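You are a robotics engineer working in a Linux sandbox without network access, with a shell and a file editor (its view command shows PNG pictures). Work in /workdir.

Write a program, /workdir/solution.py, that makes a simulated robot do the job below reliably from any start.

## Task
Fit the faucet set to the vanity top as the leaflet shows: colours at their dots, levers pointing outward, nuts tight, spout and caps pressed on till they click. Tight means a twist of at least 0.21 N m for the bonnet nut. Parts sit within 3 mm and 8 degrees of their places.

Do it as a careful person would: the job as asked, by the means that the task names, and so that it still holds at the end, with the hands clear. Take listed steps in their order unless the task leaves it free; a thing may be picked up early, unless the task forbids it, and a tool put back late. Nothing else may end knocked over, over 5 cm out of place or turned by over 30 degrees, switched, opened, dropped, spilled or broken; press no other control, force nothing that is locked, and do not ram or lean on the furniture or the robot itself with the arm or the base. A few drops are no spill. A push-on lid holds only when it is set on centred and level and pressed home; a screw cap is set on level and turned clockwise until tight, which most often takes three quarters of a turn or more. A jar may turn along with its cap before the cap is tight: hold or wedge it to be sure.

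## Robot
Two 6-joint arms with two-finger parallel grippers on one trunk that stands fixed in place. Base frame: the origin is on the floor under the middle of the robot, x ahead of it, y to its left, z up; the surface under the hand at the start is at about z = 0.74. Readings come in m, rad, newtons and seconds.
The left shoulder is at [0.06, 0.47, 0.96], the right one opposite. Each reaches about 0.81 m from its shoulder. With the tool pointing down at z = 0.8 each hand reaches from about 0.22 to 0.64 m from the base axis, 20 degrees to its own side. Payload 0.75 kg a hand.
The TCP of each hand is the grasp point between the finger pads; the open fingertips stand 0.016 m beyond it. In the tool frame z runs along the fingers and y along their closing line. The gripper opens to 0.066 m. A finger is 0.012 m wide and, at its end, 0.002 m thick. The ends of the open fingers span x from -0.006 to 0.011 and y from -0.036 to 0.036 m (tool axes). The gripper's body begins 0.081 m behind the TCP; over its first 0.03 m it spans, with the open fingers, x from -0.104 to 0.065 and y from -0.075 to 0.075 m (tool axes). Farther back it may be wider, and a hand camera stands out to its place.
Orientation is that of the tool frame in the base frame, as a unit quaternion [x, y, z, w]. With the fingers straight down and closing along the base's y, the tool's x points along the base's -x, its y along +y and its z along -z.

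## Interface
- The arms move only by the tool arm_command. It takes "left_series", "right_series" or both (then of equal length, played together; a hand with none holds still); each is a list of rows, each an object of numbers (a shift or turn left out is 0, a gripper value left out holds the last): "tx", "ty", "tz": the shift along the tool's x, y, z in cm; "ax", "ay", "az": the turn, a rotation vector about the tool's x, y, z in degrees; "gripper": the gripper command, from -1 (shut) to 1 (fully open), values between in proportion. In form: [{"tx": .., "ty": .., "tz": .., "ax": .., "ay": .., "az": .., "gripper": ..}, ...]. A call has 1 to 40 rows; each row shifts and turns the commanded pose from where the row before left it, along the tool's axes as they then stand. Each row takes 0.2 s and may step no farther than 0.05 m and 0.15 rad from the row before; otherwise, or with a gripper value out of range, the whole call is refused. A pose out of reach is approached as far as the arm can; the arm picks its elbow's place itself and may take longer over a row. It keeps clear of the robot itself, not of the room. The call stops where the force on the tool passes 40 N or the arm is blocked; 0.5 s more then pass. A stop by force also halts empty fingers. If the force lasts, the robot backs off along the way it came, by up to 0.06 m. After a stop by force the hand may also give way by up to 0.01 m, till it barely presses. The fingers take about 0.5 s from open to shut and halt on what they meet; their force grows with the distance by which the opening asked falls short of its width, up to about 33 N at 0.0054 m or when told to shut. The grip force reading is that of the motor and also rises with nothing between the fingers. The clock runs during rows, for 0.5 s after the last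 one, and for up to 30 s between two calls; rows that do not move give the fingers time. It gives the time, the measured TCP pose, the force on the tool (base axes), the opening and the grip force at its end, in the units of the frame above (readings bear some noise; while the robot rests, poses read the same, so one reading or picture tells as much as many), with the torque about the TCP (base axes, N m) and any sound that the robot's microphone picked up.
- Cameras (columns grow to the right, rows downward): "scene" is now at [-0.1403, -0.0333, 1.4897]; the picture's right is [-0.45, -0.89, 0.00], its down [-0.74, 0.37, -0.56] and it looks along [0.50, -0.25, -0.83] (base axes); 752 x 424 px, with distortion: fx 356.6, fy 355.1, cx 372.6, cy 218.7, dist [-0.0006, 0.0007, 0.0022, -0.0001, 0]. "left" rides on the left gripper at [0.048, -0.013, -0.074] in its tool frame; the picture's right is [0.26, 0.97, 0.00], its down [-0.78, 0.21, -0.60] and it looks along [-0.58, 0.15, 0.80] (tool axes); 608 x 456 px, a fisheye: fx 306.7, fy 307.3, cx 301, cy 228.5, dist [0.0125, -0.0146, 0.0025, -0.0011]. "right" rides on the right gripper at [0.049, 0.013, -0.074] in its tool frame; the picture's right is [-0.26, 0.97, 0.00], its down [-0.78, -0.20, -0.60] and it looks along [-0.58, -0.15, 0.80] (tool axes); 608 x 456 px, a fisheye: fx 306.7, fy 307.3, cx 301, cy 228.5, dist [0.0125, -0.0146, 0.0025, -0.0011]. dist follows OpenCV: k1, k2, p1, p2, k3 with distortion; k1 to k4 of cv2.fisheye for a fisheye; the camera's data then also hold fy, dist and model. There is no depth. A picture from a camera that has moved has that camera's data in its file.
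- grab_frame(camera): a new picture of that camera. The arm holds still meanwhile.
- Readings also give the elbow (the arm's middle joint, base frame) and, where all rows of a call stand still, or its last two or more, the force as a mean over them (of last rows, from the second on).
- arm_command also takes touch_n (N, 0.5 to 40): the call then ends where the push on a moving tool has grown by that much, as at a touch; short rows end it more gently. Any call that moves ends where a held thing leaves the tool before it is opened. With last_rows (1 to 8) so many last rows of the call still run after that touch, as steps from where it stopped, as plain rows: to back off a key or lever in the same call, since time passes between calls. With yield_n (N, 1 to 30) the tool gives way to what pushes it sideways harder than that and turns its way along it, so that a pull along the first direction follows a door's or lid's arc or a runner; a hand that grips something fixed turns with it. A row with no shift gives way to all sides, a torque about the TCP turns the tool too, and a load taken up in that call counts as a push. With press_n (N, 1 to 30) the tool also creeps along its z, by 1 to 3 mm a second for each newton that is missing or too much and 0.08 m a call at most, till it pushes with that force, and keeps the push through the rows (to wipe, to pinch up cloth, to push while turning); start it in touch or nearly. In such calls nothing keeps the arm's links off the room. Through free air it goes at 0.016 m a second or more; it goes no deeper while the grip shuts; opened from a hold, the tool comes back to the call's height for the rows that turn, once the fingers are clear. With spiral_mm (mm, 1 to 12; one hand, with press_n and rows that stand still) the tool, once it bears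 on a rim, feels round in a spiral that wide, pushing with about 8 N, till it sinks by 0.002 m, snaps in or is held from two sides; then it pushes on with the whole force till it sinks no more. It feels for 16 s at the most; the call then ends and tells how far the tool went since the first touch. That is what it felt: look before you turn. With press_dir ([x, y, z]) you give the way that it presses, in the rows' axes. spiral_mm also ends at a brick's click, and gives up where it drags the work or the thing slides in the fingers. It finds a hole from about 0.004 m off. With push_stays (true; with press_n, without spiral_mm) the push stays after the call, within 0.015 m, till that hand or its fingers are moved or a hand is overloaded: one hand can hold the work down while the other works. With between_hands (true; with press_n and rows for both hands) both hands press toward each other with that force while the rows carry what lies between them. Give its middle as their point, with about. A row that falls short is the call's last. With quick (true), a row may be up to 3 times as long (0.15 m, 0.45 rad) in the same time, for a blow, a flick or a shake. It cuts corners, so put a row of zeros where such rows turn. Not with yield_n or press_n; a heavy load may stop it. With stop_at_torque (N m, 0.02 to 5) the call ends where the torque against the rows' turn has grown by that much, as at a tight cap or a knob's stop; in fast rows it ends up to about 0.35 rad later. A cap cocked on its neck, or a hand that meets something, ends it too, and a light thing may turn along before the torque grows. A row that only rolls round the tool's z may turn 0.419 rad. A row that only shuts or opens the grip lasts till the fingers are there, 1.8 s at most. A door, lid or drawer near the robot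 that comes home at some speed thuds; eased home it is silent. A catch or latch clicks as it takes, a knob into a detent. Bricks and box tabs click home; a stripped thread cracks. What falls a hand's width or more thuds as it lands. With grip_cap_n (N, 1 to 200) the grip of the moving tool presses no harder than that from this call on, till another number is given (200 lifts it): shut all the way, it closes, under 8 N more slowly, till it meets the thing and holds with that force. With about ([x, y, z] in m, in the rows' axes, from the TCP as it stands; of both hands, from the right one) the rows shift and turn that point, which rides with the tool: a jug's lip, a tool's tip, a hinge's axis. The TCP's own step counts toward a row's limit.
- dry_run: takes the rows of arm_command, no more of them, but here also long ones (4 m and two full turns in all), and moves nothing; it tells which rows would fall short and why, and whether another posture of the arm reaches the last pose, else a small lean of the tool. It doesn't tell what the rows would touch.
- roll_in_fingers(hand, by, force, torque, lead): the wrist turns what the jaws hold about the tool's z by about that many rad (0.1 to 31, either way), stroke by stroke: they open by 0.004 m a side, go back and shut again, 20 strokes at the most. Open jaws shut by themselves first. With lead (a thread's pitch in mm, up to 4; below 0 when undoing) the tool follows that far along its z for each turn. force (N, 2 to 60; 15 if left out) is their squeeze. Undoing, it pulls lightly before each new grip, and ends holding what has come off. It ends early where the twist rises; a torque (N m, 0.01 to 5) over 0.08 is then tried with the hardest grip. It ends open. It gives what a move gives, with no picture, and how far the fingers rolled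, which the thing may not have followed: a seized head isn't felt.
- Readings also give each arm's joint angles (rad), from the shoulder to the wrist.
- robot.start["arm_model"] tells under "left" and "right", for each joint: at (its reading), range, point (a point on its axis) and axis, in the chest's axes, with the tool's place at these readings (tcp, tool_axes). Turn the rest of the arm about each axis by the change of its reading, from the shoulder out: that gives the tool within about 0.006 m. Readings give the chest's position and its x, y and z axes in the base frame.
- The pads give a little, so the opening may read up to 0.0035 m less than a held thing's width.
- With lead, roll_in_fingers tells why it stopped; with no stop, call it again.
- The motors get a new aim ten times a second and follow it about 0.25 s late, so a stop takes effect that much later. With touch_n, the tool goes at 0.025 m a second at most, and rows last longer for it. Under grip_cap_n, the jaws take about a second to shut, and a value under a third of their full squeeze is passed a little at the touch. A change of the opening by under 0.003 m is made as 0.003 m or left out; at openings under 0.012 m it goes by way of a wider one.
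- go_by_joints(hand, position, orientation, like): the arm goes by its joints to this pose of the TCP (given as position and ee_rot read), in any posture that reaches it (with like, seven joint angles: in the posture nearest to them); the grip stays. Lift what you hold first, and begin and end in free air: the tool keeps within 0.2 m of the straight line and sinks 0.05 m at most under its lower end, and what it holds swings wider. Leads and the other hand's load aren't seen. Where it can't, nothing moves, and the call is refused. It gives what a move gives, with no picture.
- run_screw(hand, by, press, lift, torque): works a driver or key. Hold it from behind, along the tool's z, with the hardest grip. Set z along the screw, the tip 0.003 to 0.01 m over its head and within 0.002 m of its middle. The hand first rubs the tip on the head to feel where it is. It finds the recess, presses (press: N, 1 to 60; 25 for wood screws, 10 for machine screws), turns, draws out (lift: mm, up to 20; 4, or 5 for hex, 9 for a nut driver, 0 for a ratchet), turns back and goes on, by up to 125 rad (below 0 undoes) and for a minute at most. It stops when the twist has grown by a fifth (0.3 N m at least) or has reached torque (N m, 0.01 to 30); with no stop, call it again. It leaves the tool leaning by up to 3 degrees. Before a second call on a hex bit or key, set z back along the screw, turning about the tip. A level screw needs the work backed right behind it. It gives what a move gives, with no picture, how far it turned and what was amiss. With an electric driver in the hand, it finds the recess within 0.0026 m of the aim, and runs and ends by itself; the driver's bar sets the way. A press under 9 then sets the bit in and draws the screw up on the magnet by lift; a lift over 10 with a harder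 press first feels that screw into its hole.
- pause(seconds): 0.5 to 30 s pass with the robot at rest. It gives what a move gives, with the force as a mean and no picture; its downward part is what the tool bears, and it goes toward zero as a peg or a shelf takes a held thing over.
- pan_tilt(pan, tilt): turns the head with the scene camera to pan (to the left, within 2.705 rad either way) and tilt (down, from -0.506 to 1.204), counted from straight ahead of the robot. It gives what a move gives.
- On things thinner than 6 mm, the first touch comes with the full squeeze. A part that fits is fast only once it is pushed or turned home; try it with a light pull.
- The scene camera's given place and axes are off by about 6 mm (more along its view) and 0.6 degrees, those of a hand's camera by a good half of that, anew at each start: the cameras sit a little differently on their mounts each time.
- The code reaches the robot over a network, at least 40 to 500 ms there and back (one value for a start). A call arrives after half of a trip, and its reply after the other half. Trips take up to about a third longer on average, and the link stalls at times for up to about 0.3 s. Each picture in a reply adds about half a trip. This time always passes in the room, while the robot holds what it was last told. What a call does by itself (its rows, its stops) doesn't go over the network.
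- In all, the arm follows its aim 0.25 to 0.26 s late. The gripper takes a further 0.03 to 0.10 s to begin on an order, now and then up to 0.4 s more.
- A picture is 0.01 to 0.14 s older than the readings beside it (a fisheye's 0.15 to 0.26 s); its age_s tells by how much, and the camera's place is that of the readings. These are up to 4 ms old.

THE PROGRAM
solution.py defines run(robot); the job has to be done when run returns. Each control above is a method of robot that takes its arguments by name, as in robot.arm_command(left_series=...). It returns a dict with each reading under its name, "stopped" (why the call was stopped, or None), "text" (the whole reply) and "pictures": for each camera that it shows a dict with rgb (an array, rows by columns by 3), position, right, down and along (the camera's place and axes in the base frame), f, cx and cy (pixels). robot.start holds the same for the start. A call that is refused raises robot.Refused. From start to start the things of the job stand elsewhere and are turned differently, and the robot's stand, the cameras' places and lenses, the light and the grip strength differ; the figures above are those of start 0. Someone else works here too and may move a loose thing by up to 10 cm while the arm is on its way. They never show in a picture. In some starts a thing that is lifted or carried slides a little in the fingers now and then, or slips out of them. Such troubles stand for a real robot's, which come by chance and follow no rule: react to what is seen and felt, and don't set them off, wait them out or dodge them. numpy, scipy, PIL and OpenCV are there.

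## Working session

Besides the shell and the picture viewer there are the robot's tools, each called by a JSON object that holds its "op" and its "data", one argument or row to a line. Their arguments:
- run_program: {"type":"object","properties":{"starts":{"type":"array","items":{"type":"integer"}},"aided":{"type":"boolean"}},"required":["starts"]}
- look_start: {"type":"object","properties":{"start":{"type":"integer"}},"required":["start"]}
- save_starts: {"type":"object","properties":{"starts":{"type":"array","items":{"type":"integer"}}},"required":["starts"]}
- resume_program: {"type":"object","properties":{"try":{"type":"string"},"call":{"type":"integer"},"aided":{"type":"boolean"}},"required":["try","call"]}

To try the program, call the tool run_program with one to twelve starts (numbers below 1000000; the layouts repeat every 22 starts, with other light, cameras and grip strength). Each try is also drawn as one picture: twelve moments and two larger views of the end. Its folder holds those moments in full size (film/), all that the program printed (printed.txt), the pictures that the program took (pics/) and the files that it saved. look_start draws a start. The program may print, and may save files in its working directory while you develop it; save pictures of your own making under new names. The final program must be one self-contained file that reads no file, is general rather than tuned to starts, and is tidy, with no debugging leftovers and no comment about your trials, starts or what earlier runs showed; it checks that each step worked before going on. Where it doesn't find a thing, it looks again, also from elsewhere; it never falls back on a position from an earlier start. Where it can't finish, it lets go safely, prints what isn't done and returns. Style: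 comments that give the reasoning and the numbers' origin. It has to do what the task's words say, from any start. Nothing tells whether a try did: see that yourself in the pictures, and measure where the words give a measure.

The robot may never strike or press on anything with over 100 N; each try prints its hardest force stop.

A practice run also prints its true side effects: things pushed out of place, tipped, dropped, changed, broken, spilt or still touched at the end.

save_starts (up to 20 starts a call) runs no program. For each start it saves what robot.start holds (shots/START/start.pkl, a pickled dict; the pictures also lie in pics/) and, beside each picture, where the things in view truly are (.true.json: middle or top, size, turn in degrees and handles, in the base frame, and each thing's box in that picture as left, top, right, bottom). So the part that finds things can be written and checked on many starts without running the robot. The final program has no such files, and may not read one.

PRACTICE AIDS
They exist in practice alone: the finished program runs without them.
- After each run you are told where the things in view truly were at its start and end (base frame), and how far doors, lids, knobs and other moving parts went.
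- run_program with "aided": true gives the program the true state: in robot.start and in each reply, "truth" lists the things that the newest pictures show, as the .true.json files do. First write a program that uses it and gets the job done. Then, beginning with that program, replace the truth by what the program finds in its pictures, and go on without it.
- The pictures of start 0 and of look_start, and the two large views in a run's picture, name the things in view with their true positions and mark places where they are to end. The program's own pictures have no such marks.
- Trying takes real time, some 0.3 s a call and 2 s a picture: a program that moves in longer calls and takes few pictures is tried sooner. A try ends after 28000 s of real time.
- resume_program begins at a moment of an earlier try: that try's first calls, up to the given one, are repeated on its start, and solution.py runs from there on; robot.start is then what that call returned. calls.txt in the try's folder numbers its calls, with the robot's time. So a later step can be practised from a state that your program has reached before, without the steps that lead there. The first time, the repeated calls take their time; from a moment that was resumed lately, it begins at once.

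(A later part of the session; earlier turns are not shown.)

```bash
cd /workdir; ls -la . src dev runs | head -120; wc -l src/*.py
```

```text
.:
total 40
drwxr-xr-x  8 agent agent 4096 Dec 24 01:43 .
drwxr-xr-x 22 root  root  4096 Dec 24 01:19 ..
drwxr-xr-x  3 agent agent 4096 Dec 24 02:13 dev
drwxr-xr-x  2 agent agent 4096 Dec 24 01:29 pics
drwxr-xr-x 20 agent agent 4096 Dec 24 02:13 runs
drwxr-xr-x 26 agent agent 4096 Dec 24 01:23 shots
-rw-r--r--  1 agent agent  956 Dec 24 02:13 solution.py
drwxr-xr-x  2 agent agent 4096 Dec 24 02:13 src
drwxr-xr-x  3 agent agent 4096 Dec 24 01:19 start0

dev:
total 2112
drwxr-xr-x 3 agent agent   4096 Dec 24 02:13 .
drwxr-xr-x 8 agent agent   4096 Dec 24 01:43 ..
drwxr-xr-x 2 agent agent   4096 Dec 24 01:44 __pycache__
-rw-r--r-- 1 agent agent    900 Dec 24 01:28 a1.py
-rw-r--r-- 1 agent agent   1205 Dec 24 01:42 a10.py
-rw-r--r-- 1 agent agent    387 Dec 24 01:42 a11.py
-rw-r--r-- 1 agent agent   2426 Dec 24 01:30 a2.py
-rw-r--r-- 1 agent agent   2092 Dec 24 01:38 a3.py
-rw-r--r-- 1 agent agent    830 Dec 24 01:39 a4.py
-rw-r--r-- 1 agent agent   1805 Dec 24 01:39 a5.py
-rw-r--r-- 1 agent agent   2941 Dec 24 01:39 a6.py
-rw-r--r-- 1 agent agent   2116 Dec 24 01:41 a7.py
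-rw-r--r-- 1 agent agent    645 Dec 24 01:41 a8.py
-rw-r--r-- 1 agent agent   1772 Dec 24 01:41 a9.py
-rw-r--r-- 1 agent agent   1130 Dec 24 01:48 b1.py
-rw-r--r-- 1 agent agent   2157 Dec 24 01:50 b2.py
-rw-r--r-- 1 agent agent    679 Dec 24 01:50 b3.py
-rw-r--r-- 1 agent agent    740 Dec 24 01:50 b4.py
-rw-r--r-- 1 agent agent    602 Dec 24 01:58 b5.py
-rw-r--r-- 1 agent agent   2421 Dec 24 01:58 b6.py
-rw-r--r-- 1 agent agent   2154 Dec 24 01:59 b7.py
-rw-r--r-- 1 agent agent    956 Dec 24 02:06 b8.py
-rw-r--r-- 1 agent agent    552 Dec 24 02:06 b9.py
-rw-r--r-- 1 agent agent   3335 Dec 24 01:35 ba.py
-rw-r--r-- 1 agent agent 807811 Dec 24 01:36 ba_007_start0.pkl
-rw-r--r-- 1 agent agent 846717 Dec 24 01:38 ba_007_start22.pkl
-rw-r--r-- 1 agent agent   1890 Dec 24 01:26 base.py
-rw-r--r-- 1 agent agent   1640 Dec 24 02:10 c1.py
-rw-r--r-- 1 agent agent   1023 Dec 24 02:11 c2.py
-rw-r--r-- 1 agent agent   1540 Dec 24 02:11 c3.py
-rw-r--r-- 1 agent agent   1754 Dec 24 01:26 cam.py
-rw-r--r-- 1 agent agent   1303 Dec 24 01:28 kin.py
-rw-r--r-- 1 agent agent   3633 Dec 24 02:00 lib.py
-rwxr-xr-x 1 agent agent    930 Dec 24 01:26 mont.py
-rw-r--r-- 1 agent agent   2457 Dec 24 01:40 mounts.pkl
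-rw-r--r-- 1 agent agent 287054 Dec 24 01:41 poses0.pkl
-rw-r--r-- 1 agent agent    997 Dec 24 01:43 rec.py
-rw-r--r-- 1 agent agent   2070 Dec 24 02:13 tr.py
-rw-r--r-- 1 agent agent  58751 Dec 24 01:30 truth.pkl
-rw-r--r-- 1 agent agent    291 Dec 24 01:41 v0.py
-rw-r--r-- 1 agent agent   1954 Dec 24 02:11 v1.py

runs:
total 80
drwxr-xr-x 20 agent agent 4096 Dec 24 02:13 .
drwxr-xr-x  8 agent agent 4096 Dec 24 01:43 ..
drwxr-xr-x  3 agent agent 4096 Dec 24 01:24 003_start5
drwxr-xr-x  4 agent agent 4096 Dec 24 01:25 004_start0
drwxr-xr-x  4 agent agent 4096 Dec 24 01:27 005_start0
drwxr-xr-x  4 agent agent 4096 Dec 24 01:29 006_start0
drwxr-xr-x  4 agent agent 4096 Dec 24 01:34 007_start0
drwxr-xr-x  4 agent agent 4096 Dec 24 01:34 007_start22
drwxr-xr-x  4 agent agent 4096 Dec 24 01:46 008_start1
drwxr-xr-x  4 agent agent 4096 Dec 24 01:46 008_start12
drwxr-xr-x  4 agent agent 4096 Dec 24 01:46 008_start18
drwxr-xr-x  4 agent agent 4096 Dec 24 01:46 008_start4
drwxr-xr-x  4 agent agent 4096 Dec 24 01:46 008_start7
drwxr-xr-x  4 agent agent 4096 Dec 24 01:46 008_start8
drwxr-xr-x  4 agent agent 4096 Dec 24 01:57 009_start0
drwxr-xr-x  4 agent agent 4096 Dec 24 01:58 009_start17
drwxr-xr-x  4 agent agent 4096 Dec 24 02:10 010_start0
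drwxr-xr-x  4 agent agent 4096 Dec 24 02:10 010_start22
drwxr-xr-x  5 agent agent 4096 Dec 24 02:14 011_start12
drwxr-xr-x  5 agent agent 4096 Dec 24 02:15 011_start18

src:
total 92
drwxr-xr-x 2 agent agent  4096 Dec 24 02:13 .
drwxr-xr-x 8 agent agent  4096 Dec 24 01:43 ..
-rw-r--r-- 1 agent agent  2165 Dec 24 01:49 a_geom.py
-rw-r--r-- 1 agent agent 14638 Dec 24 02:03 c_vision.py
-rw-r--r-- 1 agent agent  6773 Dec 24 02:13 d_shapes.py
-rw-r--r-- 1 agent agent 13363 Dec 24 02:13 e_arm.py
-rw-r--r-- 1 agent agent  2321 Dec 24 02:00 f_room.py
-rw-r--r-- 1 agent agent 15336 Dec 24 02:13 g_world.py
-rw-r--r-- 1 agent agent  4900 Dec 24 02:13 k_plan.py
-rw-r--r-- 1 agent agent  9665 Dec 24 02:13 m_job.py
   86 src/a_geom.py
  297 src/c_vision.py
  122 src/d_shapes.py
  265 src/e_arm.py
   47 src/f_room.py
  279 src/g_world.py
  116 src/k_plan.py
  196 src/m_job.py
 1408 total
```

```bash
cd /workdir; cat src/a_geom.py src/d_shapes.py
```

```text
import itertools

import cv2
import numpy as np
from scipy.linalg import block_diag
from scipy.spatial.transform import Rotation

MM = 0.001
DEG = np.pi / 180
EYE = np.eye(3)
X, Y, Z = EYE


# ---------------------------------------------------------------- geometry

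def unit(v):
    v = np.asarray(v, float)
    return v / np.maximum(np.linalg.norm(v, axis=-1, keepdims=True), 1e-12)


def norm(v):
    return np.linalg.norm(v, axis=-1)


def turn(vector):
    """Rotation matrix of a rotation vector."""
    return cv2.Rodrigues(np.array(vector, float))[0]


def turn_of(matrix):
    return Rotation.from_matrix(matrix).as_rotvec()


def swing(a, b):
    """The shortest rotation that takes direction a to direction b."""
    axis = np.cross(a, b)
    return turn(unit(axis) * np.arctan2(norm(axis), np.dot(a, b)))


def heading(v):
    return np.arctan2(v[1], v[0])


def wrap(angle):
    return (angle + np.pi) % (2 * np.pi) - np.pi


class Pose:
    """A rigid placement; calling it carries points out of its frame."""

    def __init__(self, p=(0, 0, 0), R=EYE):
        self.p, self.R = np.array(p, float), np.array(R, float)

    def __call__(self, points):
        return np.asarray(points, float) @ self.R.T + self.p

    def __matmul__(self, other):
        return Pose(self(other.p), self.R @ other.R)

    @property
    def inv(self):
        return Pose(-self.p @ self.R, self.R.T)

    @property
    def axis(self):
        return self.R[:, 2]

    def shifted(self, by):
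        return Pose(self.p + by, self.R)

    def turned(self, R, about=None):
        about = self.p if about is None else about
        return Pose(about + R @ (self.p - about), R @ self.R)

    def nudged(self, twist):
        """Shifted by twist[:3] and turned by twist[3:], both in its own axes."""
        return self @ Pose(twist[:3], turn(twist[3:]))

    def twist_to(self, other):
        step = self.inv @ other
        return np.r_[step.p, turn_of(step.R)]


def hand_axes(yaw, tilt=0.0, lean=0.0):
    """Tool axes with the fingers down, tilted toward the heading yaw and leant to its left."""
    return turn(Z * yaw) @ turn(Y * (np.pi - tilt)) @ turn(X * -lean)
# ---------------------------------------------------------------- the things of the job

TABLE = 0.74
DECK = TABLE + 85 * MM

# Places on the vanity top. Its frame has the origin at the foot of the spout's shank,
# x toward the back and y to the left.
SHANK = np.zeros(3)
VALVES = np.array([(0, 101.6, 0), (0, -101.6, 0)]) * MM
DOTS = np.array([(-11, 152.3, 0), (-11, -152.3, 0)]) * MM
GUIDE = np.array([39, 0, 0]) * MM
DRAIN = np.array([-118.5, 0, -50]) * MM
CORNERS = np.array([(51.8, 210.4, -2.5), (-228, 210.4, -2.5), (-228, -210.4, -2.5), (51.8, -210.4, -2.5)]) * MM


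def box(xs, ys, zs):
    return np.array(list(itertools.product(xs, ys, zs))) * MM


def oblong(length, width, height):
    return box((length / 2, -length / 2), (width / 2, -width / 2), [height])[[0, 2, 3, 1]]


def disc(radius, count):
    return circle(radius * MM, 0, np.arange(count) * 2 * np.pi / count)


def stub(bore, radius, height):
    return Lathe((bore, 0), (17.5, 0), (17.5, 2), (radius, 2), (radius, height), (bore, height))


DECK_MARKS = [(Slab(CORNERS), SHANK), (Wire(disc(8, 16)), DOTS[0]), (Wire(disc(8, 16)), DOTS[1])]
VANITY = Group(*DECK_MARKS, (Wire(disc(27, 36), disc(15.6, 24)), DRAIN), (stub(4.7, 7.75, 44), SHANK),
               (stub(8.8, 12, 28), VALVES[0]), (stub(8.8, 12, 28), VALVES[1]),
               (Lathe((5.5, 0), (6.7, 0), (6.7, 30), (5.5, 30)), GUIDE))

RIMS = [box(xs, ys, [0]) for xs, ys in (((-66, 52), (-210, 210)), ((-228, -171), (-210, 210)),
                                        ((-228, 52), (108, 210)), ((-228, 52), (-210, -108)))]
BASIN = box((-171, -66), (-108, 108), [-50])
# Room that is kept clear for the leaflet, which leans back behind the vanity, and the robot's stand.
LEAFLET = np.r_[box((135, 400), (-270, 270), [-85]), box((200, 400), (-270, 270), [250])]
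STAND = box((-200, 175), (-750, 750), (740, 800))

CLOTH, BLACK, GREY, WHITE, WOOD, BRASS, RED, BLUE = (1 << bit for bit in range(8))


def band(radius, height):
    return disc(radius, 12)[0] + Z * height * MM


class Kind:
    """A sort of part. Its origin is on its axis, at its foot. The looks are pairs of colours
    and of the points on and beside it that have them."""

    def __init__(self, name, shape, looks, round_=True):
        self.name, self.shape, self.looks, self.round = name, shape, looks, round_
        self.points = shape.hull()
        self.top = self.points[:, 2].max()


# The sections are measured in close-ups of the parts.
CARTRIDGE_SHAPE = Lathe((0, 0), (8, 0), (8, 22), (10.5, 22), (10.5, 25.5), (6.5, 25.5), (6.5, 44.5), (4.4, 44.5),
                        (4.4, 72), (0, 72))
CAP_SHAPE = Lathe((0, 0), (8.9, 0), (8.9, 11.1), (7, 13.1), (0, 13.1))
CARTRIDGES = [Kind(f'{name} cartridge', CARTRIDGE_SHAPE, [(colour, band(3, 36))])
              for name, colour in (('red', RED), ('blue', BLUE))]
CAPS = [Kind(f'{name} cap', CAP_SHAPE, [(colour, band(4, 9)), (CLOTH, band(20, 0))])
        for name, colour in (('red', RED), ('blue', BLUE))]
NUT = Kind('bonnet nut', Lathe((12.5, 0), (16.1, 0), (16.1, 17.6), (7, 17.9), (7, 16), (12.5, 16)),
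           [(BRASS, band(11, 15)), (CLOTH, band(28, 0))])
RING = Kind('base ring', Lathe((18.4, 0), (26.4, 0), (26.4, 7.6), (18.4, 7.6)),
            [(BLACK, band(22.5, 6)), (CLOTH, band(8, 0)), (CLOTH, band(36, 0))])
SLEEVE = Kind('seal sleeve', Lathe((8.8, 0), (12.1, 0), (12.1, 17), (8.8, 17)),
              [(WHITE, band(10.5, 15)), (CLOTH, band(24, 0))])
BELL = Kind('handle bell', Lathe((22, 0), (25.6, 0), (25.6, 8.9), (23.3, 11), (21.5, 16), (20, 28), (17.7, 35),
                                 (13.8, 40), (11.8, 44), (11.8, 46), (6.8, 46), (6.8, 41), (17, 28)),
            [(GREY | WHITE, band(9.5, 45)), (BLACK | CLOTH, band(2, 45)), (CLOTH, band(38, 0))])
STOPPER = Kind('drain stopper', Lathe((0, 0), (14.8, 0), (14.8, 18.6), (6.8, 18.6), (6.8, 30.4), (17.5, 30.4),
                                      (17.5, 33.1), (19, 33.1), (19, 41.6), (16.6, 44.1), (0, 44.1)),
               [(GREY | WHITE, band(13, 45)), (GREY | WHITE, band(2, 45)), (CLOTH, band(38, 0))])
PIN = Kind('lift pin', Lathe((0, 0), (2.45, 0), (2.45, 74), (6.5, 74), (6.5, 86.2), (4.5, 88.2), (0, 88.2)),
           [(GREY | WHITE, band(2, 81))])
LEVER = Kind('lever', Group((Lathe((4.5, 0), (11.8, 0), (11.7, 15.8), (4.5, 15.8)), SHANK),
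                            (Tube((13, 0, 11, 4.6), (30, 0, 10.6, 5.1), (50, 0, 11.4, 5.2), (67, 0, 8.5, 5.7)), SHANK)),
             [(GREY | WHITE, band(8, 15)), (GREY | WHITE, box(range(20, 70, 5), [0], [12]))], round_=False)
SPOUT = Kind('spout', Group((Lathe((0, 0), (25.3, 0), (25.3, 1.5), (20.3, 8), (18.4, 16), (16.3, 35), (13.5, 60),
                                   (12.5, 83), (9, 90), (4, 93), (0, 93.5)), SHANK),
                            (Tube(*[(45.8 * (1 - np.cos(a)), 0, 83 + 45.8 * np.sin(a), 12.5 - 0.7 * a)
                                    for a in np.linspace(0, 150, 11) * DEG]), SHANK)),
             [(GREY | WHITE, box(range(25, 70, 5), [0], [126]))], round_=False)
BLOCK = Kind('drilled block', Slab(oblong(180, 60, 28)),
             [(WOOD, box(range(-80, 81, 20), (-22, 22), [27])), (CLOTH, box(range(-80, 81, 20), (-55, 55), [27]))],
             round_=False)
BOARD = Kind('peg board', Slab(oblong(190, 140, 17.5)),
             [(WOOD, box(range(-84, 85, 21), (-60, 0, 60), [18]))], round_=False)
# Where the parts come, in the frames of their holders.
HOLES = [Pose((x * MM, 0, 6 * MM)) for x in (-60, 0, 60)]
LEVER_PEGS = [Pose(np.array([-70, y, 18]) * MM) for y in (-40, 40)]
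SPOUT_PEG = Pose(np.array([60, 40, 18]) * MM, turn(-Z * np.pi / 2))


class Handling:
    """How a kind of part is handled: the height and width (mm) at which it is gripped, the
    squeeze (N), how far along the fingers it is held, and the heights of its foot over its
    place's when it is seated, when the close fit begins, and when it is clear of all."""

    def __init__(self, height, width, force, depth, seat, gate, clear):
        self.height, self.width, self.force = height * MM, width * MM, force
        self.pad = np.array([4, 0, depth]) * MM
        self.seat, self.gate, self.clear = seat * MM, gate * MM, clear * MM


HANDLING = {**dict.fromkeys(CARTRIDGES, Handling(54, 8.8, 30, 9, 6, 28, 28)),
            NUT: Handling(10, 32.2, 30, 10, 16, 28, 78),
            RING: Handling(4.5, 52.8, 3, 13, 0, 2, 78),
            SLEEVE: Handling(11, 24.2, 6, 12, 2, 44, 44),
            BELL: Handling(22, 41.5, 20, 10, 7.6, 10, 78),
            LEVER: Handling(9, 23.6, 30, 11, 53.6, 78, 78),
            **dict.fromkeys(CAPS, Handling(7.5, 17.8, 15, 12, 69.4, 78, 78)),
            STOPPER: Handling(37.5, 38, 25, 12, -30.4, 0, 0),
            PIN: Handling(80, 13, 25, 9, 0, 30, 30),
            SPOUT: Handling(85, 25, 33, 8, 7.6, 44, 44)}
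```

```bash
cd /workdir; cat src/e_arm.py
```

```text
# ---------------------------------------------------------------- arms

class Trouble(Exception):
    """A step didn't work; it may be tried again."""


OPEN = 66 * MM
FINGERTIP = 16 * MM
ROW = 0.2   # seconds
# The joints act as springs with friction. How far each gives (rad per N m), and the torque at
# which it starts to move backward and forward, are measured in free air.
GIVE = np.array([0.008, 0.0064, 0.0052, 0.012, 0.012, 0.03])
FRICTION = np.array([[-0.3, -1.9, -1.35, -0.08, -0.3, -0.04], [0.3, 1.15, 1.35, 0.08, 0.3, 0.04]])
PITCHING = np.array([0, 1, 1, 0, 1, 0], bool)   # the joints whose torque stands out from the noise
# How far the true arm may differ from its model: six joint zeros, two link lengths, and the
# twists of its foot and of its hand.
ARM_DOUBT = block_diag(np.diag(np.repeat([0.7, 2.2], 3) * DEG) ** 2, np.eye(2) * (2 * MM) ** 2,
                       spread(6 * MM, 2 * MM, 0.3 * DEG), spread(1 * MM, 1.5 * MM, 0.3 * DEG))
# Silhouette edges of a finger and corners of its blade and root, in mm in the tool frame with y
# counted from its gripping face; triangulated from the hand cameras at several openings.
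FINGER_EDGES = (((-0.5, 0.0, 17.5), (-22.8, 6.1, -44.5), 24), ((9.0, 0.3, 16.1), (3.6, 0.1, 15.8), 6),
                ((8.7, 2.7, 15.9), (16.4, 18.4, -22.0), 24))
FINGER_BLADE = np.array([(11, 0, 16), (1.5, 0, 16), (10, 2.5, 16), (22, 5.5, -38), (20, 24.5, -37),
                         (-25, 6.6, -51), (-25, 25, -51)]) * MM
FINGER_ROOT = np.array([(x, y, z) for y in (6.5, 25) for x, z in
                        ((22, -39), (27, -43), (28, -49), (21, -59), (20, -81), (-20, -81), (-25, -53))]) * MM


def fingers(points, opening):
    return [(points + Y * opening / 2) * [1, side, 1] for side in (1, -1)]


def about_y(angle):
    c, s = np.cos(angle), np.sin(angle)
    return np.array([[c, 0, s], [0, 1, 0], [-s, 0, c]])


def about_z(angle):
    c, s = np.cos(angle), np.sin(angle)
    return np.array([[c, -s, 0], [s, c, 0], [0, 0, 1]])


class Chain:
    """Kinematics of a turning foot, shoulder, elbow and three-axis wrist, with their errors."""

    def __init__(self, shoulder, lengths, crook, errors):
        self.zeros = errors[:6]
        self.upper, self.fore = lengths[:2] + errors[6:8]
        self.crook = crook
        self.foot = Pose(shoulder).nudged(errors[8:14])
        self.hand = Pose(Z * lengths[2]).nudged(errors[14:20])
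        self.from_foot, self.from_hand = self.foot.inv, self.hand.inv

    def pose(self, joints):
        q = joints + self.zeros
        plane = about_z(q[0])
        forearm = plane @ about_y(q[1] + q[2])
        wrist = plane @ about_y(q[1] + self.crook)[:, 2] * self.upper + forearm[:, 2] * self.fore
        return self.foot @ Pose(wrist, forearm @ about_z(q[3]) @ about_y(q[4]) @ about_z(q[5])) @ self.hand

    def joints(self, pose):
        """The elbow-up joint angles for a tool pose, or None if it is too far."""
        wrist = self.from_foot @ pose @ self.from_hand
        far = norm(wrist.p)
        if not 0.12 < far < self.upper + self.fore:
            return None
        slope = np.arccos(wrist.p[2] / far)
        upper = slope - np.arccos((far ** 2 + self.upper ** 2 - self.fore ** 2) / (2 * far * self.upper))
        fore = slope + np.arccos((far ** 2 + self.fore ** 2 - self.upper ** 2) / (2 * far * self.fore))
        R = (about_z(heading(wrist.p)) @ about_y(fore)).T @ wrist.R
        return np.array([heading(wrist.p), upper - self.crook, fore - upper + self.crook, heading(R[:, 2]),
                         np.arccos(np.clip(R[2, 2], -1, 1)), np.arctan2(R[2, 1], -R[2, 0])]) - self.zeros

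    def jacobian(self, joints, point=(0, 0, 0)):
        """Shift of a point of the tool and turn of the tool, per turn of each joint."""
        here = self.pose(joints)
        moved = [self.pose(joints + step) for step in np.eye(6) * 1e-5]
        return np.transpose([np.r_[m(point) - here(point), turn_of(m.R @ here.R.T)] for m in moved]) / 1e-5


def camera_of(picture):
    axes = Rotation.from_matrix(np.c_[picture['right'], picture['down'], picture['along']])
    return Pose(picture['position'], axes.as_matrix())


class Arm:
    """One arm with its hand and camera. Poses are true ones, as far as calibration knows them."""

    def __init__(self, robot, side):
        self.robot, self.side = robot, side
        model = robot.start['arm_model'][side]
        self.signs = np.ones(6) if side == 'right' else np.array([-1, 1, 1, -1, 1, -1])
        self.limits = np.delete(model['range'], 2, 0).T
        shoulder, elbow, wrist = np.array(model['point'])[[1, 3, 5]]
        self.shoulder = shoulder + robot.start['chest position']
        outward = about_z(self.signs[0] * model['at'][0])[:, 0]
        crook = np.arctan2((elbow - shoulder) @ outward, (elbow - shoulder)[2]) - model['at'][1]
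        self.build = self.shoulder, norm([elbow - shoulder, wrist - elbow, model['tcp'] - wrist]), crook
        self.errors = np.zeros(len(ARM_DOUBT))
        self.nominal = self.chain = Chain(*self.build, self.errors)
        self.drift = np.zeros(6)   # the way each joint was last driven, or 0 if that isn't known
        self.heard, self.load, self.held = '', None, None   # the part in hand, and its pose there
        self.read(robot.start)
        self.mount = self.read_mount = self.pose.inv @ camera_of(robot.start['pictures'][side])

    def read(self, reply):
        self.reply = reply
        reading = {key[len(self.side) + 1:]: value for key, value in reply.items() if key.startswith(self.side)}
        # The joints and the turn read to about 0.6 mrad, the position to 0.08 mm: all are merged.
        q = np.delete(reading['joint angles'], 2) * self.signs
        pose, weights = self.nominal.pose(q), np.repeat([0.6 / 0.08, 1], 3)
        off = np.r_[reading['position'] - pose.p, turn_of(Rotation.from_quat(reading['ee_rot']).as_matrix() @ pose.R.T)]
        slopes = self.nominal.jacobian(q) * weights[:, None]
        self.q = q + np.linalg.solve(slopes.T @ slopes + np.eye(6), slopes.T @ (off * weights))
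        self.force = np.array(reading.get('mean force', reading['force']))
        self.torque, self.opening = np.array(reading['ft_torque']), reading['gripper_width']
        self.heard += reply['text'].lower()

    @property
    def pose(self):
        return self.chain.pose(self.q)

    def bearing(self, point):
        return heading(np.asarray(point) - self.shoulder)

    def reach(self, pose, margin=0.0):
        """Joint angles for the pose, if it keeps this far (rad) from stops and singular postures."""
        q = self.chain.joints(pose)
        if q is None or q[2] < self.chain.crook + 0.1 + 2 * margin or q[4] < 0.1 + margin:
            return None
        return q if np.all((q > self.limits[0] + 0.03 + margin) & (q < self.limits[1] - 0.03 - margin)) else None

    def effort(self):
        """What each motor exerts beyond gravity. The force reading is reckoned from just that."""
        axes = self.nominal.jacobian(self.q, self.nominal.from_hand.p)
        felt = -np.r_[self.force @ axes[:3, :3], self.torque @ axes[3:, 3:]]
        return np.where(PITCHING, felt, 0.7 * self.drift * FRICTION[1])

    def send(self, rows, **options):
        for first in range(0, len(rows), 40):
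            series = {self.side + '_series': rows[first:first + 40]}
            self.read(self.robot.arm_command(**series, **options))
            if self.reply['stopped']:
                break
        return self.reply['stopped']

    def drive(self, aims, rest=2, **options):
        """Takes the motors' aim through these joint angles; the first is where it stands now."""
        poses = [self.nominal.pose(aim) for aim in aims]
        rows = []
        for a, b in zip(poses, poses[1:]):
            twist = a.twist_to(b)
            count = int(max(norm(twist[:3]) / 0.048, norm(twist[3:]) / 0.145)) + 1
            for i in range(count):
                step = np.r_[twist[:3] @ turn(twist[3:] * i / count) * 100, twist[3:] / DEG] / count
                rows.append(dict(zip(('tx', 'ty', 'tz', 'ax', 'ay', 'az'), step.tolist())))
        stopped = self.send(rows + [{'tz': 0.0}] * rest, **options)
        if stopped and not options:
            raise Trouble(f'the {self.side} hand was stopped: {stopped}')
        return stopped

    def follow(self, path, steady=False, **options):
        """Takes the joints along a path, each aim leading by what that joint's friction needs.
        In a steady move, a joint that goes on as before is taken to have its lead already."""
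        effort, last = self.effort(), self.q
        aims = [self.q + GIVE * effort]
        for q in path:
            way = np.sign(q - last) * (np.abs(q - last) > 0.0007)
            starts = (way != 0) & ((way != self.drift) | (not steady))
            effort = np.where(starts, np.where(way > 0, FRICTION[1], FRICTION[0]) * (0.7 if steady else 1), effort)
            last, self.drift = np.where(way, q, last), np.where(way, way, self.drift)
            aims.append(last + GIVE * effort)
        return self.drive(aims, **options)

    def line(self, start, goal, speed):
        """Joint angles, a row apart, along a straight line."""
        twist = start.twist_to(goal)
        count = int(max(norm(twist[:3]) / (ROW * speed), norm(twist[3:]) / 0.1)) + 1
        path = [self.reach(start.nudged(twist * (i + 1) / count)) for i in range(count)]
        if any(q is None for q in path):
            raise Trouble(f'the {self.side} hand cannot reach')
        return path

    def sweep(self, start, end, speed=0.17):
        """Joint angles, a row apart, with all joints turning evenly."""
        places = [self.chain.pose(q).p for q in np.linspace(start, end, 5)]
        count = int(max(norm(np.diff(places, axis=0)).sum() / (ROW * speed), norm((end - start)[3:]) / 0.125)) + 2
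        return list(np.linspace(start, end, count)[1:])

    def move(self, goal, speed=0.08, **options):
        return self.follow(self.line(self.pose, goal, speed), **options)

    def inch(self, step, aside, point):
        """A short step of the hand that also shifts a point of it aside. That is left to the
        wrist, which has far less friction than shoulder and elbow."""
        path = np.array(self.line(self.pose, self.pose.shifted(step), 0.015))
        slopes = self.chain.jacobian(self.q, point)[:2, 3:5]
        path[:, 3:5] += np.linalg.solve(slopes.T @ slopes + 0.003 * np.eye(2), slopes.T @ aside[:2])
        self.follow(path, steady=True)

    def ease(self, goal, point, within=0.5 * MM):
        """Comes down to the goal from above, so that the friction stays the same, and steers a
        point of the tool onto its place."""
        for above in (9 * MM, 5 * MM):
            off = goal(point) - self.pose(point)
            if norm(off[:2]) > 2.5 * MM or off[2] < -above - 4 * MM or norm(self.pose.twist_to(goal)[3:]) > 1.2 * DEG:
                self.move(goal.shifted(Z * above))
        for _ in range(7):
            off = goal(point) - self.pose(point)
            trace('ease', self, off)
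            if norm(off[:2]) < within and off[2] > -1 * MM:
                break
            self.inch(Z * min(0.8 * off[2], 0), 0.8 * off, point)

    def open(self, opening=OPEN):
        self.send([{'gripper': float(min(2 * opening / OPEN - 1, 1))}] + [{'tz': 0.0}] * 2)

    def shut(self, force):
        self.send([{'gripper': -1.0}] + [{'tz': 0.0}] * 3, grip_cap_n=float(force))

    def nudge(self, change):
        self.errors = self.errors + change
        self.chain = Chain(*self.build, self.errors)

    def snap(self):
        picture = self.robot.grab_frame(camera=self.side)['pictures'][self.side]
        return picture, self.nominal.joints(camera_of(picture) @ self.read_mount.inv), self.opening

    def find_mount(self, snaps):
        """Finds how the camera sits from where the fingers show. In the mean of several pictures
        they alone stay sharp."""
        picture, _, opening = snaps[0]
        mean = np.sqrt(np.mean([snap[0]['rgb'].astype(np.float32) ** 2 for snap in snaps], 0))
        view = View({**picture, 'rgb': mean}, self.mount)
        view.grain = 100
        edges = Wire(*[line(*ends, count) for a, b, count in FINGER_EDGES
                       for ends in fingers(np.array([a, b]) * MM, opening)])
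        match = view.fit(edges, Pose(), spread(3 * MM, 3 * MM, 0.2 * DEG, 0.2 * DEG),
                         reaches=(20, 14, 10, 6, 4, 2, 1.5, 1.2))
        if match.score < 0.6:
            raise Trouble(f'the {self.side} camera does not show the fingers')
        self.mount = match.pose.inv @ self.mount

    def look(self):
        return HandView(self, *self.snap())


class HandView(View):
    """A picture with the fingers masked, whose pose keeps up with the arm's calibration."""

    def __init__(self, arm, picture, q, opening):
        super().__init__(picture)
        self.arm, self.q, self.opening, self.chain = arm, q, opening, None
        for corners in fingers(FINGER_BLADE, opening) + fingers(FINGER_ROOT, opening):
            self.cover(self.hand(corners))

    @property
    def hand(self):
        return self.arm.chain.pose(self.q)

    @property
    def pose(self):
        if self.chain is not self.arm.chain:
            self.chain, self.camera = self.arm.chain, self.hand @ self.arm.mount
        return self.camera
```

```bash
cd /workdir; cat src/c_vision.py src/f_room.py
```

```text
# ---------------------------------------------------------------- outlines

def circle(radius, height, angles):
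    """Points and tangents of a level circle round the z axis."""
    c, s = np.cos(angles), np.sin(angles)
    return np.c_[radius * c, radius * s, height + 0 * c], np.c_[-s, c, 0 * c]


def joined(outlines):
    return tuple(np.concatenate(column) for column in zip(*outlines))


class Lathe:
    """A solid of revolution, given by its section: (radius, height) in mm, anticlockwise."""
    CELL = 0.2 * MM

    def __init__(self, *section):
        self.section = np.array(section, float) * MM
        self.radius, self.top = self.section.max(0)
        self.bottom = self.section[:, 1].min()
        self.sides = np.roll(self.section, -1, 0) - self.section
        self.normals = unit(self.sides[:, ::-1] * [1, -1])
        cells = np.round((self.section - [0, self.bottom]) / self.CELL).astype(np.int32) + [0, 2]
        solid = np.zeros(cells.max(0)[::-1] + 3, np.uint8)
        cv2.fillPoly(solid, [cells.astype(np.int32)], 1)
        self.solid = cv2.erode(solid, np.ones((3, 3), np.uint8)).astype(bool)

    def hides(self, points, eye):
        """Which points are behind this solid, seen from the eye."""
        steps = np.r_[0.6:12:0.8, 12:130:1.8] * MM
        along = points[:, None] + unit(eye - points)[:, None] * steps[:, None]
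        rows = np.clip((along[..., 2] - self.bottom) / self.CELL + 2.5, 0, len(self.solid) - 1)
        columns = np.minimum(norm(along[..., :2]) / self.CELL + 0.5, self.solid.shape[1] - 1)
        return self.solid[rows.astype(int), columns.astype(int)].any(1)

    def outline(self, eye, spacing):
        """Points and tangents of the rims and flanks that show as edges from the eye."""
        away, bearing = max(norm(eye[:2]), 1e-6), heading(eye)
        pieces = []
        for i, (r, h) in enumerate(self.section):
            before, after = self.normals[i - 1], self.normals[i]
            if r > 0:
                angles = np.linspace(0, 2 * np.pi, max(10, int(6.3 * r / spacing)), endpoint=False)
                sight = np.c_[away * np.cos(angles) - r, np.full(len(angles), eye[2] - h)]
                front, back = sight @ before > 0, sight @ after > 0
                # A bend of under 40 degrees shows only where it is the silhouette.
                shown = (front | back) if before @ after < np.cos(40 * DEG) else front != back
                pieces.append(circle(r, h, angles[shown] + bearing))
            if abs(after[0]) > 0.05 and r + self.sides[i, 0] / 2 > 0:
                grazing = (r - after[1] * (eye[2] - h) / after[0]) / away
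                for angle in np.arccos(grazing) * np.array([1, -1]) if abs(grazing) < 1 else ():
                    plane = np.array([[np.cos(angle + bearing), np.sin(angle + bearing), 0], Z])
                    start, side = self.section[i] @ plane, self.sides[i] @ plane
                    count = round(norm(np.cross(side, unit(eye - start))) / spacing)
                    shares = (np.arange(count)[:, None] + 0.5) / max(count, 1)
                    pieces.append((start + shares * side, np.tile(unit(side), (count, 1))))
        points, tangents = joined(pieces)
        shown = ~self.hides(points, eye)
        return points[shown], tangents[shown]

    def hull(self):
        angles = np.arange(16) * np.pi / 8
        return np.concatenate([circle(r, h, angles)[0] for r, h in self.section])


class Wire:
    """Fixed edges: points with their tangents."""

    def __init__(self, *pieces):
        self.points, self.tangents = joined(pieces)

    def outline(self, eye, spacing):
        return self.points, self.tangents

    def hull(self):
        return self.points


def line(a, b, count):
    return np.linspace(a, b, count), np.tile(unit(np.subtract(b, a)), (count, 1))


class Slab:
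    """A flat top with rounded edges, which show sharply only on the sides away from the eye."""

    def __init__(self, corners):
        self.sides = list(zip(corners, np.roll(corners, -1, 0)))

    def hull(self):
        return np.array([corner * [1, 1, level] for corner, _ in self.sides for level in (0, 1)])

    def outline(self, eye, spacing):
        return joined(line(0.95 * a + 0.05 * b, 0.05 * a + 0.95 * b, 20)
                      for a, b in self.sides if np.cross(unit(b - a), eye - a)[2] > 0.01)


class Tube:
    """A bent round bar, given by points (x, y, z, radius) of its middle line in mm."""

    def __init__(self, *knots):
        self.knots = np.array(knots, float) * MM
        self.way = np.r_[0, np.cumsum(norm(np.diff(self.knots[:, :3], axis=0)))]

    def stations(self, spacing):
        way = np.linspace(0, self.way[-1], max(3, int(self.way[-1] / spacing)))
        return np.transpose([np.interp(way, self.way, column) for column in self.knots.T])

    def outline(self, eye, spacing):
        stations = self.stations(2 * spacing)
        middle = stations[:, :3]
        tangents = unit(np.gradient(middle, axis=0))
        across = np.cross(tangents, unit(eye - middle))
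        shown = norm(across) > 0.4
        flanks = [middle + sign * stations[:, 3:] * unit(across) for sign in (1, -1)]
        return joined((flank[shown], tangents[shown]) for flank in flanks)

    def hull(self):
        return np.concatenate([self.knots[:, :3] + way * self.knots[:, 3:] for way in (*EYE, *-EYE)])


class Group:
    """Shapes, each with its offset; the solids among them hide the rest."""

    def __init__(self, *members):
        self.members = [(shape, np.array(offset, float)) for shape, offset in members]

    def outline(self, eye, spacing):
        pieces = []
        for index, (shape, offset) in enumerate(self.members):
            points, tangents = shape.outline(eye - offset, spacing)
            points = points + offset
            for other, (solid, place) in enumerate(self.members):
                if other != index and isinstance(solid, Lathe):
                    middle = place + Z * (solid.top + solid.bottom) / 2
                    size = np.hypot(solid.radius, (solid.top - solid.bottom) / 2)
                    hidden = norm(np.cross(middle - eye, unit(points - eye))) < size
                    hidden[hidden] = solid.hides(points[hidden] - place, eye - place)
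                    points, tangents = points[~hidden], tangents[~hidden]
            pieces.append((points, tangents))
        return joined(pieces)

    def hull(self):
        return np.concatenate([shape.hull() + offset for shape, offset in self.members])


class Above:
    """What shows of a shape that is sunk in up to some height."""

    def __init__(self, shape, height):
        self.shape, self.height = shape, height

    def outline(self, eye, spacing):
        points, tangents = self.shape.outline(eye, spacing)
        return points[points[:, 2] > self.height], tangents[points[:, 2] > self.height]


# ---------------------------------------------------------------- pictures

class Match:
    """A shape laid over a picture: its pose, the share of its outline that lies on edges,
    the share that is in view, and the information (inverse covariance) on its twist."""

    def __init__(self, pose, score=0.0, seen=0.0, information=np.zeros((6, 6))):
        self.pose, self.score, self.seen, self.information = pose, score, seen, information


class View:
    """A picture of a hand's fisheye, with the pose of the camera."""

    def __init__(self, picture, camera=None):
        self.camera = camera
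        self.focal = np.array([picture['f'], picture['fy']])
        self.centre = np.array([picture['cx'], picture['cy']])
        self.angles = np.linspace(0, 1.5, 400)
        self.radii = self.angles * np.polyval(np.r_[picture['dist'][::-1], 1], self.angles ** 2)
        # Blur mixes light, not grey values, so edges lie true in the squared picture.
        light = cv2.GaussianBlur(picture['rgb'].astype(np.float32) ** 2, (0, 0), 0.7)
        self.rgb = np.sqrt(light).astype(np.uint8)
        # Brightness and two colour differences; colour counts more, as shadows don't change it.
        mixed = light @ np.float32([[1 / 3, 1 / 3, 1 / 3], [0.8, 0, -0.8], [-0.5, 1, -0.5]]).T
        to_grey = 0.5 / np.sqrt(cv2.GaussianBlur(mixed[..., 0], (0, 0), 5) + 400)[..., None]
        # The slopes are in 32nds of a grey value per pixel.
        self.slopes = [np.int16(cv2.Scharr(mixed, -1, *order) * to_grey) for order in ((1, 0), (0, 1))]
        self.grain = max(20, float(np.median(norm(self.slopes[0][20:200:2, 100:500:2]))))
        self.clear = np.zeros(self.rgb.shape[:2], np.uint8)
        cv2.circle(self.clear, tuple(self.centre.astype(int)), 332, 1, -1)   # the lens's image circle
        self.clear[:3] = self.clear[-3:] = self.clear[:, :3] = self.clear[:, -3:] = 0

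    @property
    def pose(self):
        return self.camera

    def project(self, points):
        local = self.pose.inv(points)
        angle = np.arctan2(norm(local[..., :2]), local[..., 2])
        radius = np.interp(angle, self.angles, self.radii)
        return self.centre + self.focal * unit(local[..., :2]) * radius[..., None]

    def rays(self, pixels):
        flat = (np.asarray(pixels, float) - self.centre) / self.focal
        angle = np.interp(norm(flat), self.radii, self.angles)[..., None]
        return np.concatenate([unit(flat) * np.sin(angle), np.cos(angle)], -1) @ self.pose.R.T

    def on_level(self, pixels, height):
        rays = self.rays(pixels)
        return self.pose.p + rays * (height - self.pose.p[2]) / np.minimum(rays[..., 2:], -1e-3)

    @staticmethod
    def sample(image, pixels, how=cv2.INTER_LINEAR):
        flat = np.asarray(pixels, np.float32).reshape(-1, 2)
        count = len(flat)
        flat = np.resize(flat, (count // 1000 + 1, 1000, 2))   # remap takes no very long rows
        values = cv2.remap(image, flat, None, how).reshape(-1, *image.shape[2:])
        return values[:count].reshape(*pixels.shape[:-1], *image.shape[2:])

    def shows(self, pixels):
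        return self.sample(self.clear, pixels, cv2.INTER_NEAREST) > 0

    def cover(self, points, margin=3):
        """Marks what lies behind the convex hull of these points as not seen."""
        hull = cv2.convexHull(np.round(self.project(points)).astype(np.int32))
        cv2.fillConvexPoly(self.clear, hull, 0)
        cv2.polylines(self.clear, [hull], True, 0, 2 * margin)

    def outline(self, shape, pose, pixels_apart=2.5):
        """The shape's edge points (in its own frame), their pixels and the normals there."""
        eye = pose.inv(self.pose.p)
        points, tangents = shape.outline(eye, pixels_apart * norm(eye) / self.focal[0])
        pixels = self.project(pose(points))
        along = unit(self.project(pose(points + 0.1 * MM * tangents)) - pixels)
        return points, pixels, along[:, ::-1] * [1, -1]

    def contrast(self, pixels, normals):
        """How steeply the picture changes across an edge, less how it changes along it."""
        dx, dy = (self.sample(slope, pixels) for slope in self.slopes)
        nx, ny = normals[..., :1].astype(np.float32), normals[..., 1:].astype(np.float32)
        across = norm(dx * nx + dy * ny)
        return across, np.maximum(across - norm(dx * ny - dy * nx), 0)

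    def edgeness(self, contrast):
        """From 0 for grain to 1 for a clear edge, so that no glint outweighs a whole rim."""
        return contrast ** 2 / (contrast ** 2 + (2.5 * self.grain) ** 2)

    def slide(self, shape, pose, shifts):
        """Tries all the shifts (in the picture's frame); gives the pose with the best edges."""
        points, _, normals = self.outline(shape, pose, 3.5)
        every = max(1, len(points) // 120)
        pixels = self.project(pose(points[::every]) + shifts[:, None])
        shown = self.shows(pixels)
        edges = self.edgeness(self.contrast(pixels, normals[::every])[1]) * shown
        scores = edges.sum(1) / (shown.sum(1) + 0.2 * shown.shape[1] + 1)
        return pose.shifted(shifts[scores.argmax()])

    def fit(self, shape, pose, doubt, prior=None, reaches=(3, 2, 1.5, 1.2)):
        """Pulls the outline onto the nearest edges. The doubt is the covariance of the twist
        from the prior pose; the reaches tell how many pixels each round searches."""
        prior, stiffness = prior or pose, np.linalg.inv(doubt)
        for reach in reaches:
            points, pixels, normals = self.outline(shape, pose)
            shown = self.shows(pixels)
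            if shown.sum() < 8:
                return Match(pose)
            points, pixels, normals = points[shown], pixels[shown], normals[shown]
            steps = np.arange(-np.ceil(2 * reach), np.ceil(2 * reach) + 0.1, 0.5)
            across, contrast = self.contrast(pixels[:, None] + steps[:, None] * normals[:, None],
                                             normals[:, None])
            low, mid, high = across[:, :-4], across[:, 2:-2], across[:, 4:]
            peak = (mid >= across[:, 1:-3]) & (mid > across[:, 3:-1])
            offsets = steps[2:-2] + np.clip((high - low) / np.maximum(4 * mid - 2 * low - 2 * high, 1e-6),
                                            -0.5, 0.5)
            strength = peak * self.edgeness(contrast[:, 2:-2])
            appeal = strength * np.sqrt(mid) * np.exp(-0.5 * (offsets / reach) ** 2)
            best = np.arange(len(points)), appeal.argmax(1)
            offsets, strength = offsets[best], strength[best]
            weights = strength / (1 + (2 * offsets / reach) ** 2)
            slopes = np.transpose([((self.project(pose.nudged(step)(points)) - pixels) * normals).sum(1)
                                   for step in np.eye(6) * 1e-5]) / 1e-5
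            # Neighbouring edge points share their errors, so each counts as good to a pixel only.
            information = slopes.T @ (slopes * weights[:, None])
            pull = slopes.T @ (weights * offsets) + stiffness @ pose.twist_to(prior)
            twist = np.linalg.solve(information + stiffness, pull)
            pose = pose.nudged(twist)
        score = np.mean(strength * np.exp(-0.5 * (offsets - slopes @ twist) ** 2))
        return Match(pose, score, shown.mean(), information)


def grid(reach, step, u=X, v=Y):
    """Shifts that fill a disc in the plane of u and v."""
    ticks = np.arange(-int(reach / step), int(reach / step) + 1) * step
    a, b = (m.ravel() for m in np.meshgrid(ticks, ticks))
    inside = np.hypot(a, b) <= reach
    return a[inside, None] * u + b[inside, None] * v


def spread(level, height, tilt=1e-5, yaw=1e-5):
    """The covariance of a twist, from its standard deviations."""
    return np.diag([level, level, height, tilt, tilt, yaw]) ** 2
# ---------------------------------------------------------------- room to move

def filled(corners, spacing):
    """Points on the lines between all corners of a convex body."""
    return np.concatenate([np.linspace(a, b, int(norm(a - b) / spacing) + 2)
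                           for a, b in itertools.combinations(corners, 2)])


# The hand behind its fingers: the fingers' rail, the camera, the housing opposite it, the wrist.
HAND_BODY = [box((-20, 20), (-75, 75), (-81, -111)), box((35, 65), (-28, 28), (-76, -105)),
             box((-104, -30), (-32, 32), (-100, -145)), box((-35, 35), (-35, 35), (-111, -240))]
BODY_POINTS = np.concatenate([filled(corners, 18 * MM) for corners in HAND_BODY])
FINGER_POINTS = np.r_[filled(np.r_[FINGER_BLADE, [(-6 * MM, 3 * MM, 6 * MM)]], 8 * MM), FINGER_ROOT]


def hand_points(opening):
    return np.concatenate([BODY_POINTS, *fingers(FINGER_POINTS, opening)])


class Terrain:
    """A map of how high things stand on and round the table."""
    CELL, CORNER, SIZE = 2 * MM, np.array([-0.2, -1.1]), (600, 900)

    def __init__(self, bodies):
        slices = []
        for points in bodies:
            levels = np.linspace(points[:, 2].min(), points[:, 2].max(), 5)
            slices += [(top, points[points[:, 2] >= foot - 1e-9]) for foot, top in zip(levels, levels[1:])]
        self.heights = np.full(self.SIZE, TABLE, np.float32)
        for top, points in sorted(slices, key=lambda piece: piece[0]):
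            cv2.fillConvexPoly(self.heights, cv2.convexHull(np.int32(np.c_[self.cells(points)[::-1]])), top)
        self.widened = {0: self.heights}

    def cells(self, points):
        cells = np.clip((points[..., :2] - self.CORNER) / self.CELL + 0.5, 0, np.subtract(self.SIZE, 1))
        return cells[..., 0].astype(int), cells[..., 1].astype(int)

    def height(self, points, margin=0):
        """The greatest height within the margin round each point."""
        if margin not in self.widened:
            size = 2 * round(margin / self.CELL) + 1
            brush = cv2.getStructuringElement(cv2.MORPH_ELLIPSE, (size, size))
            self.widened[margin] = cv2.dilate(self.heights, brush)
        return self.widened[margin][self.cells(points)]

    def headroom(self, points, margin):
        return (points[:, 2] - self.height(points, margin)).min()
```

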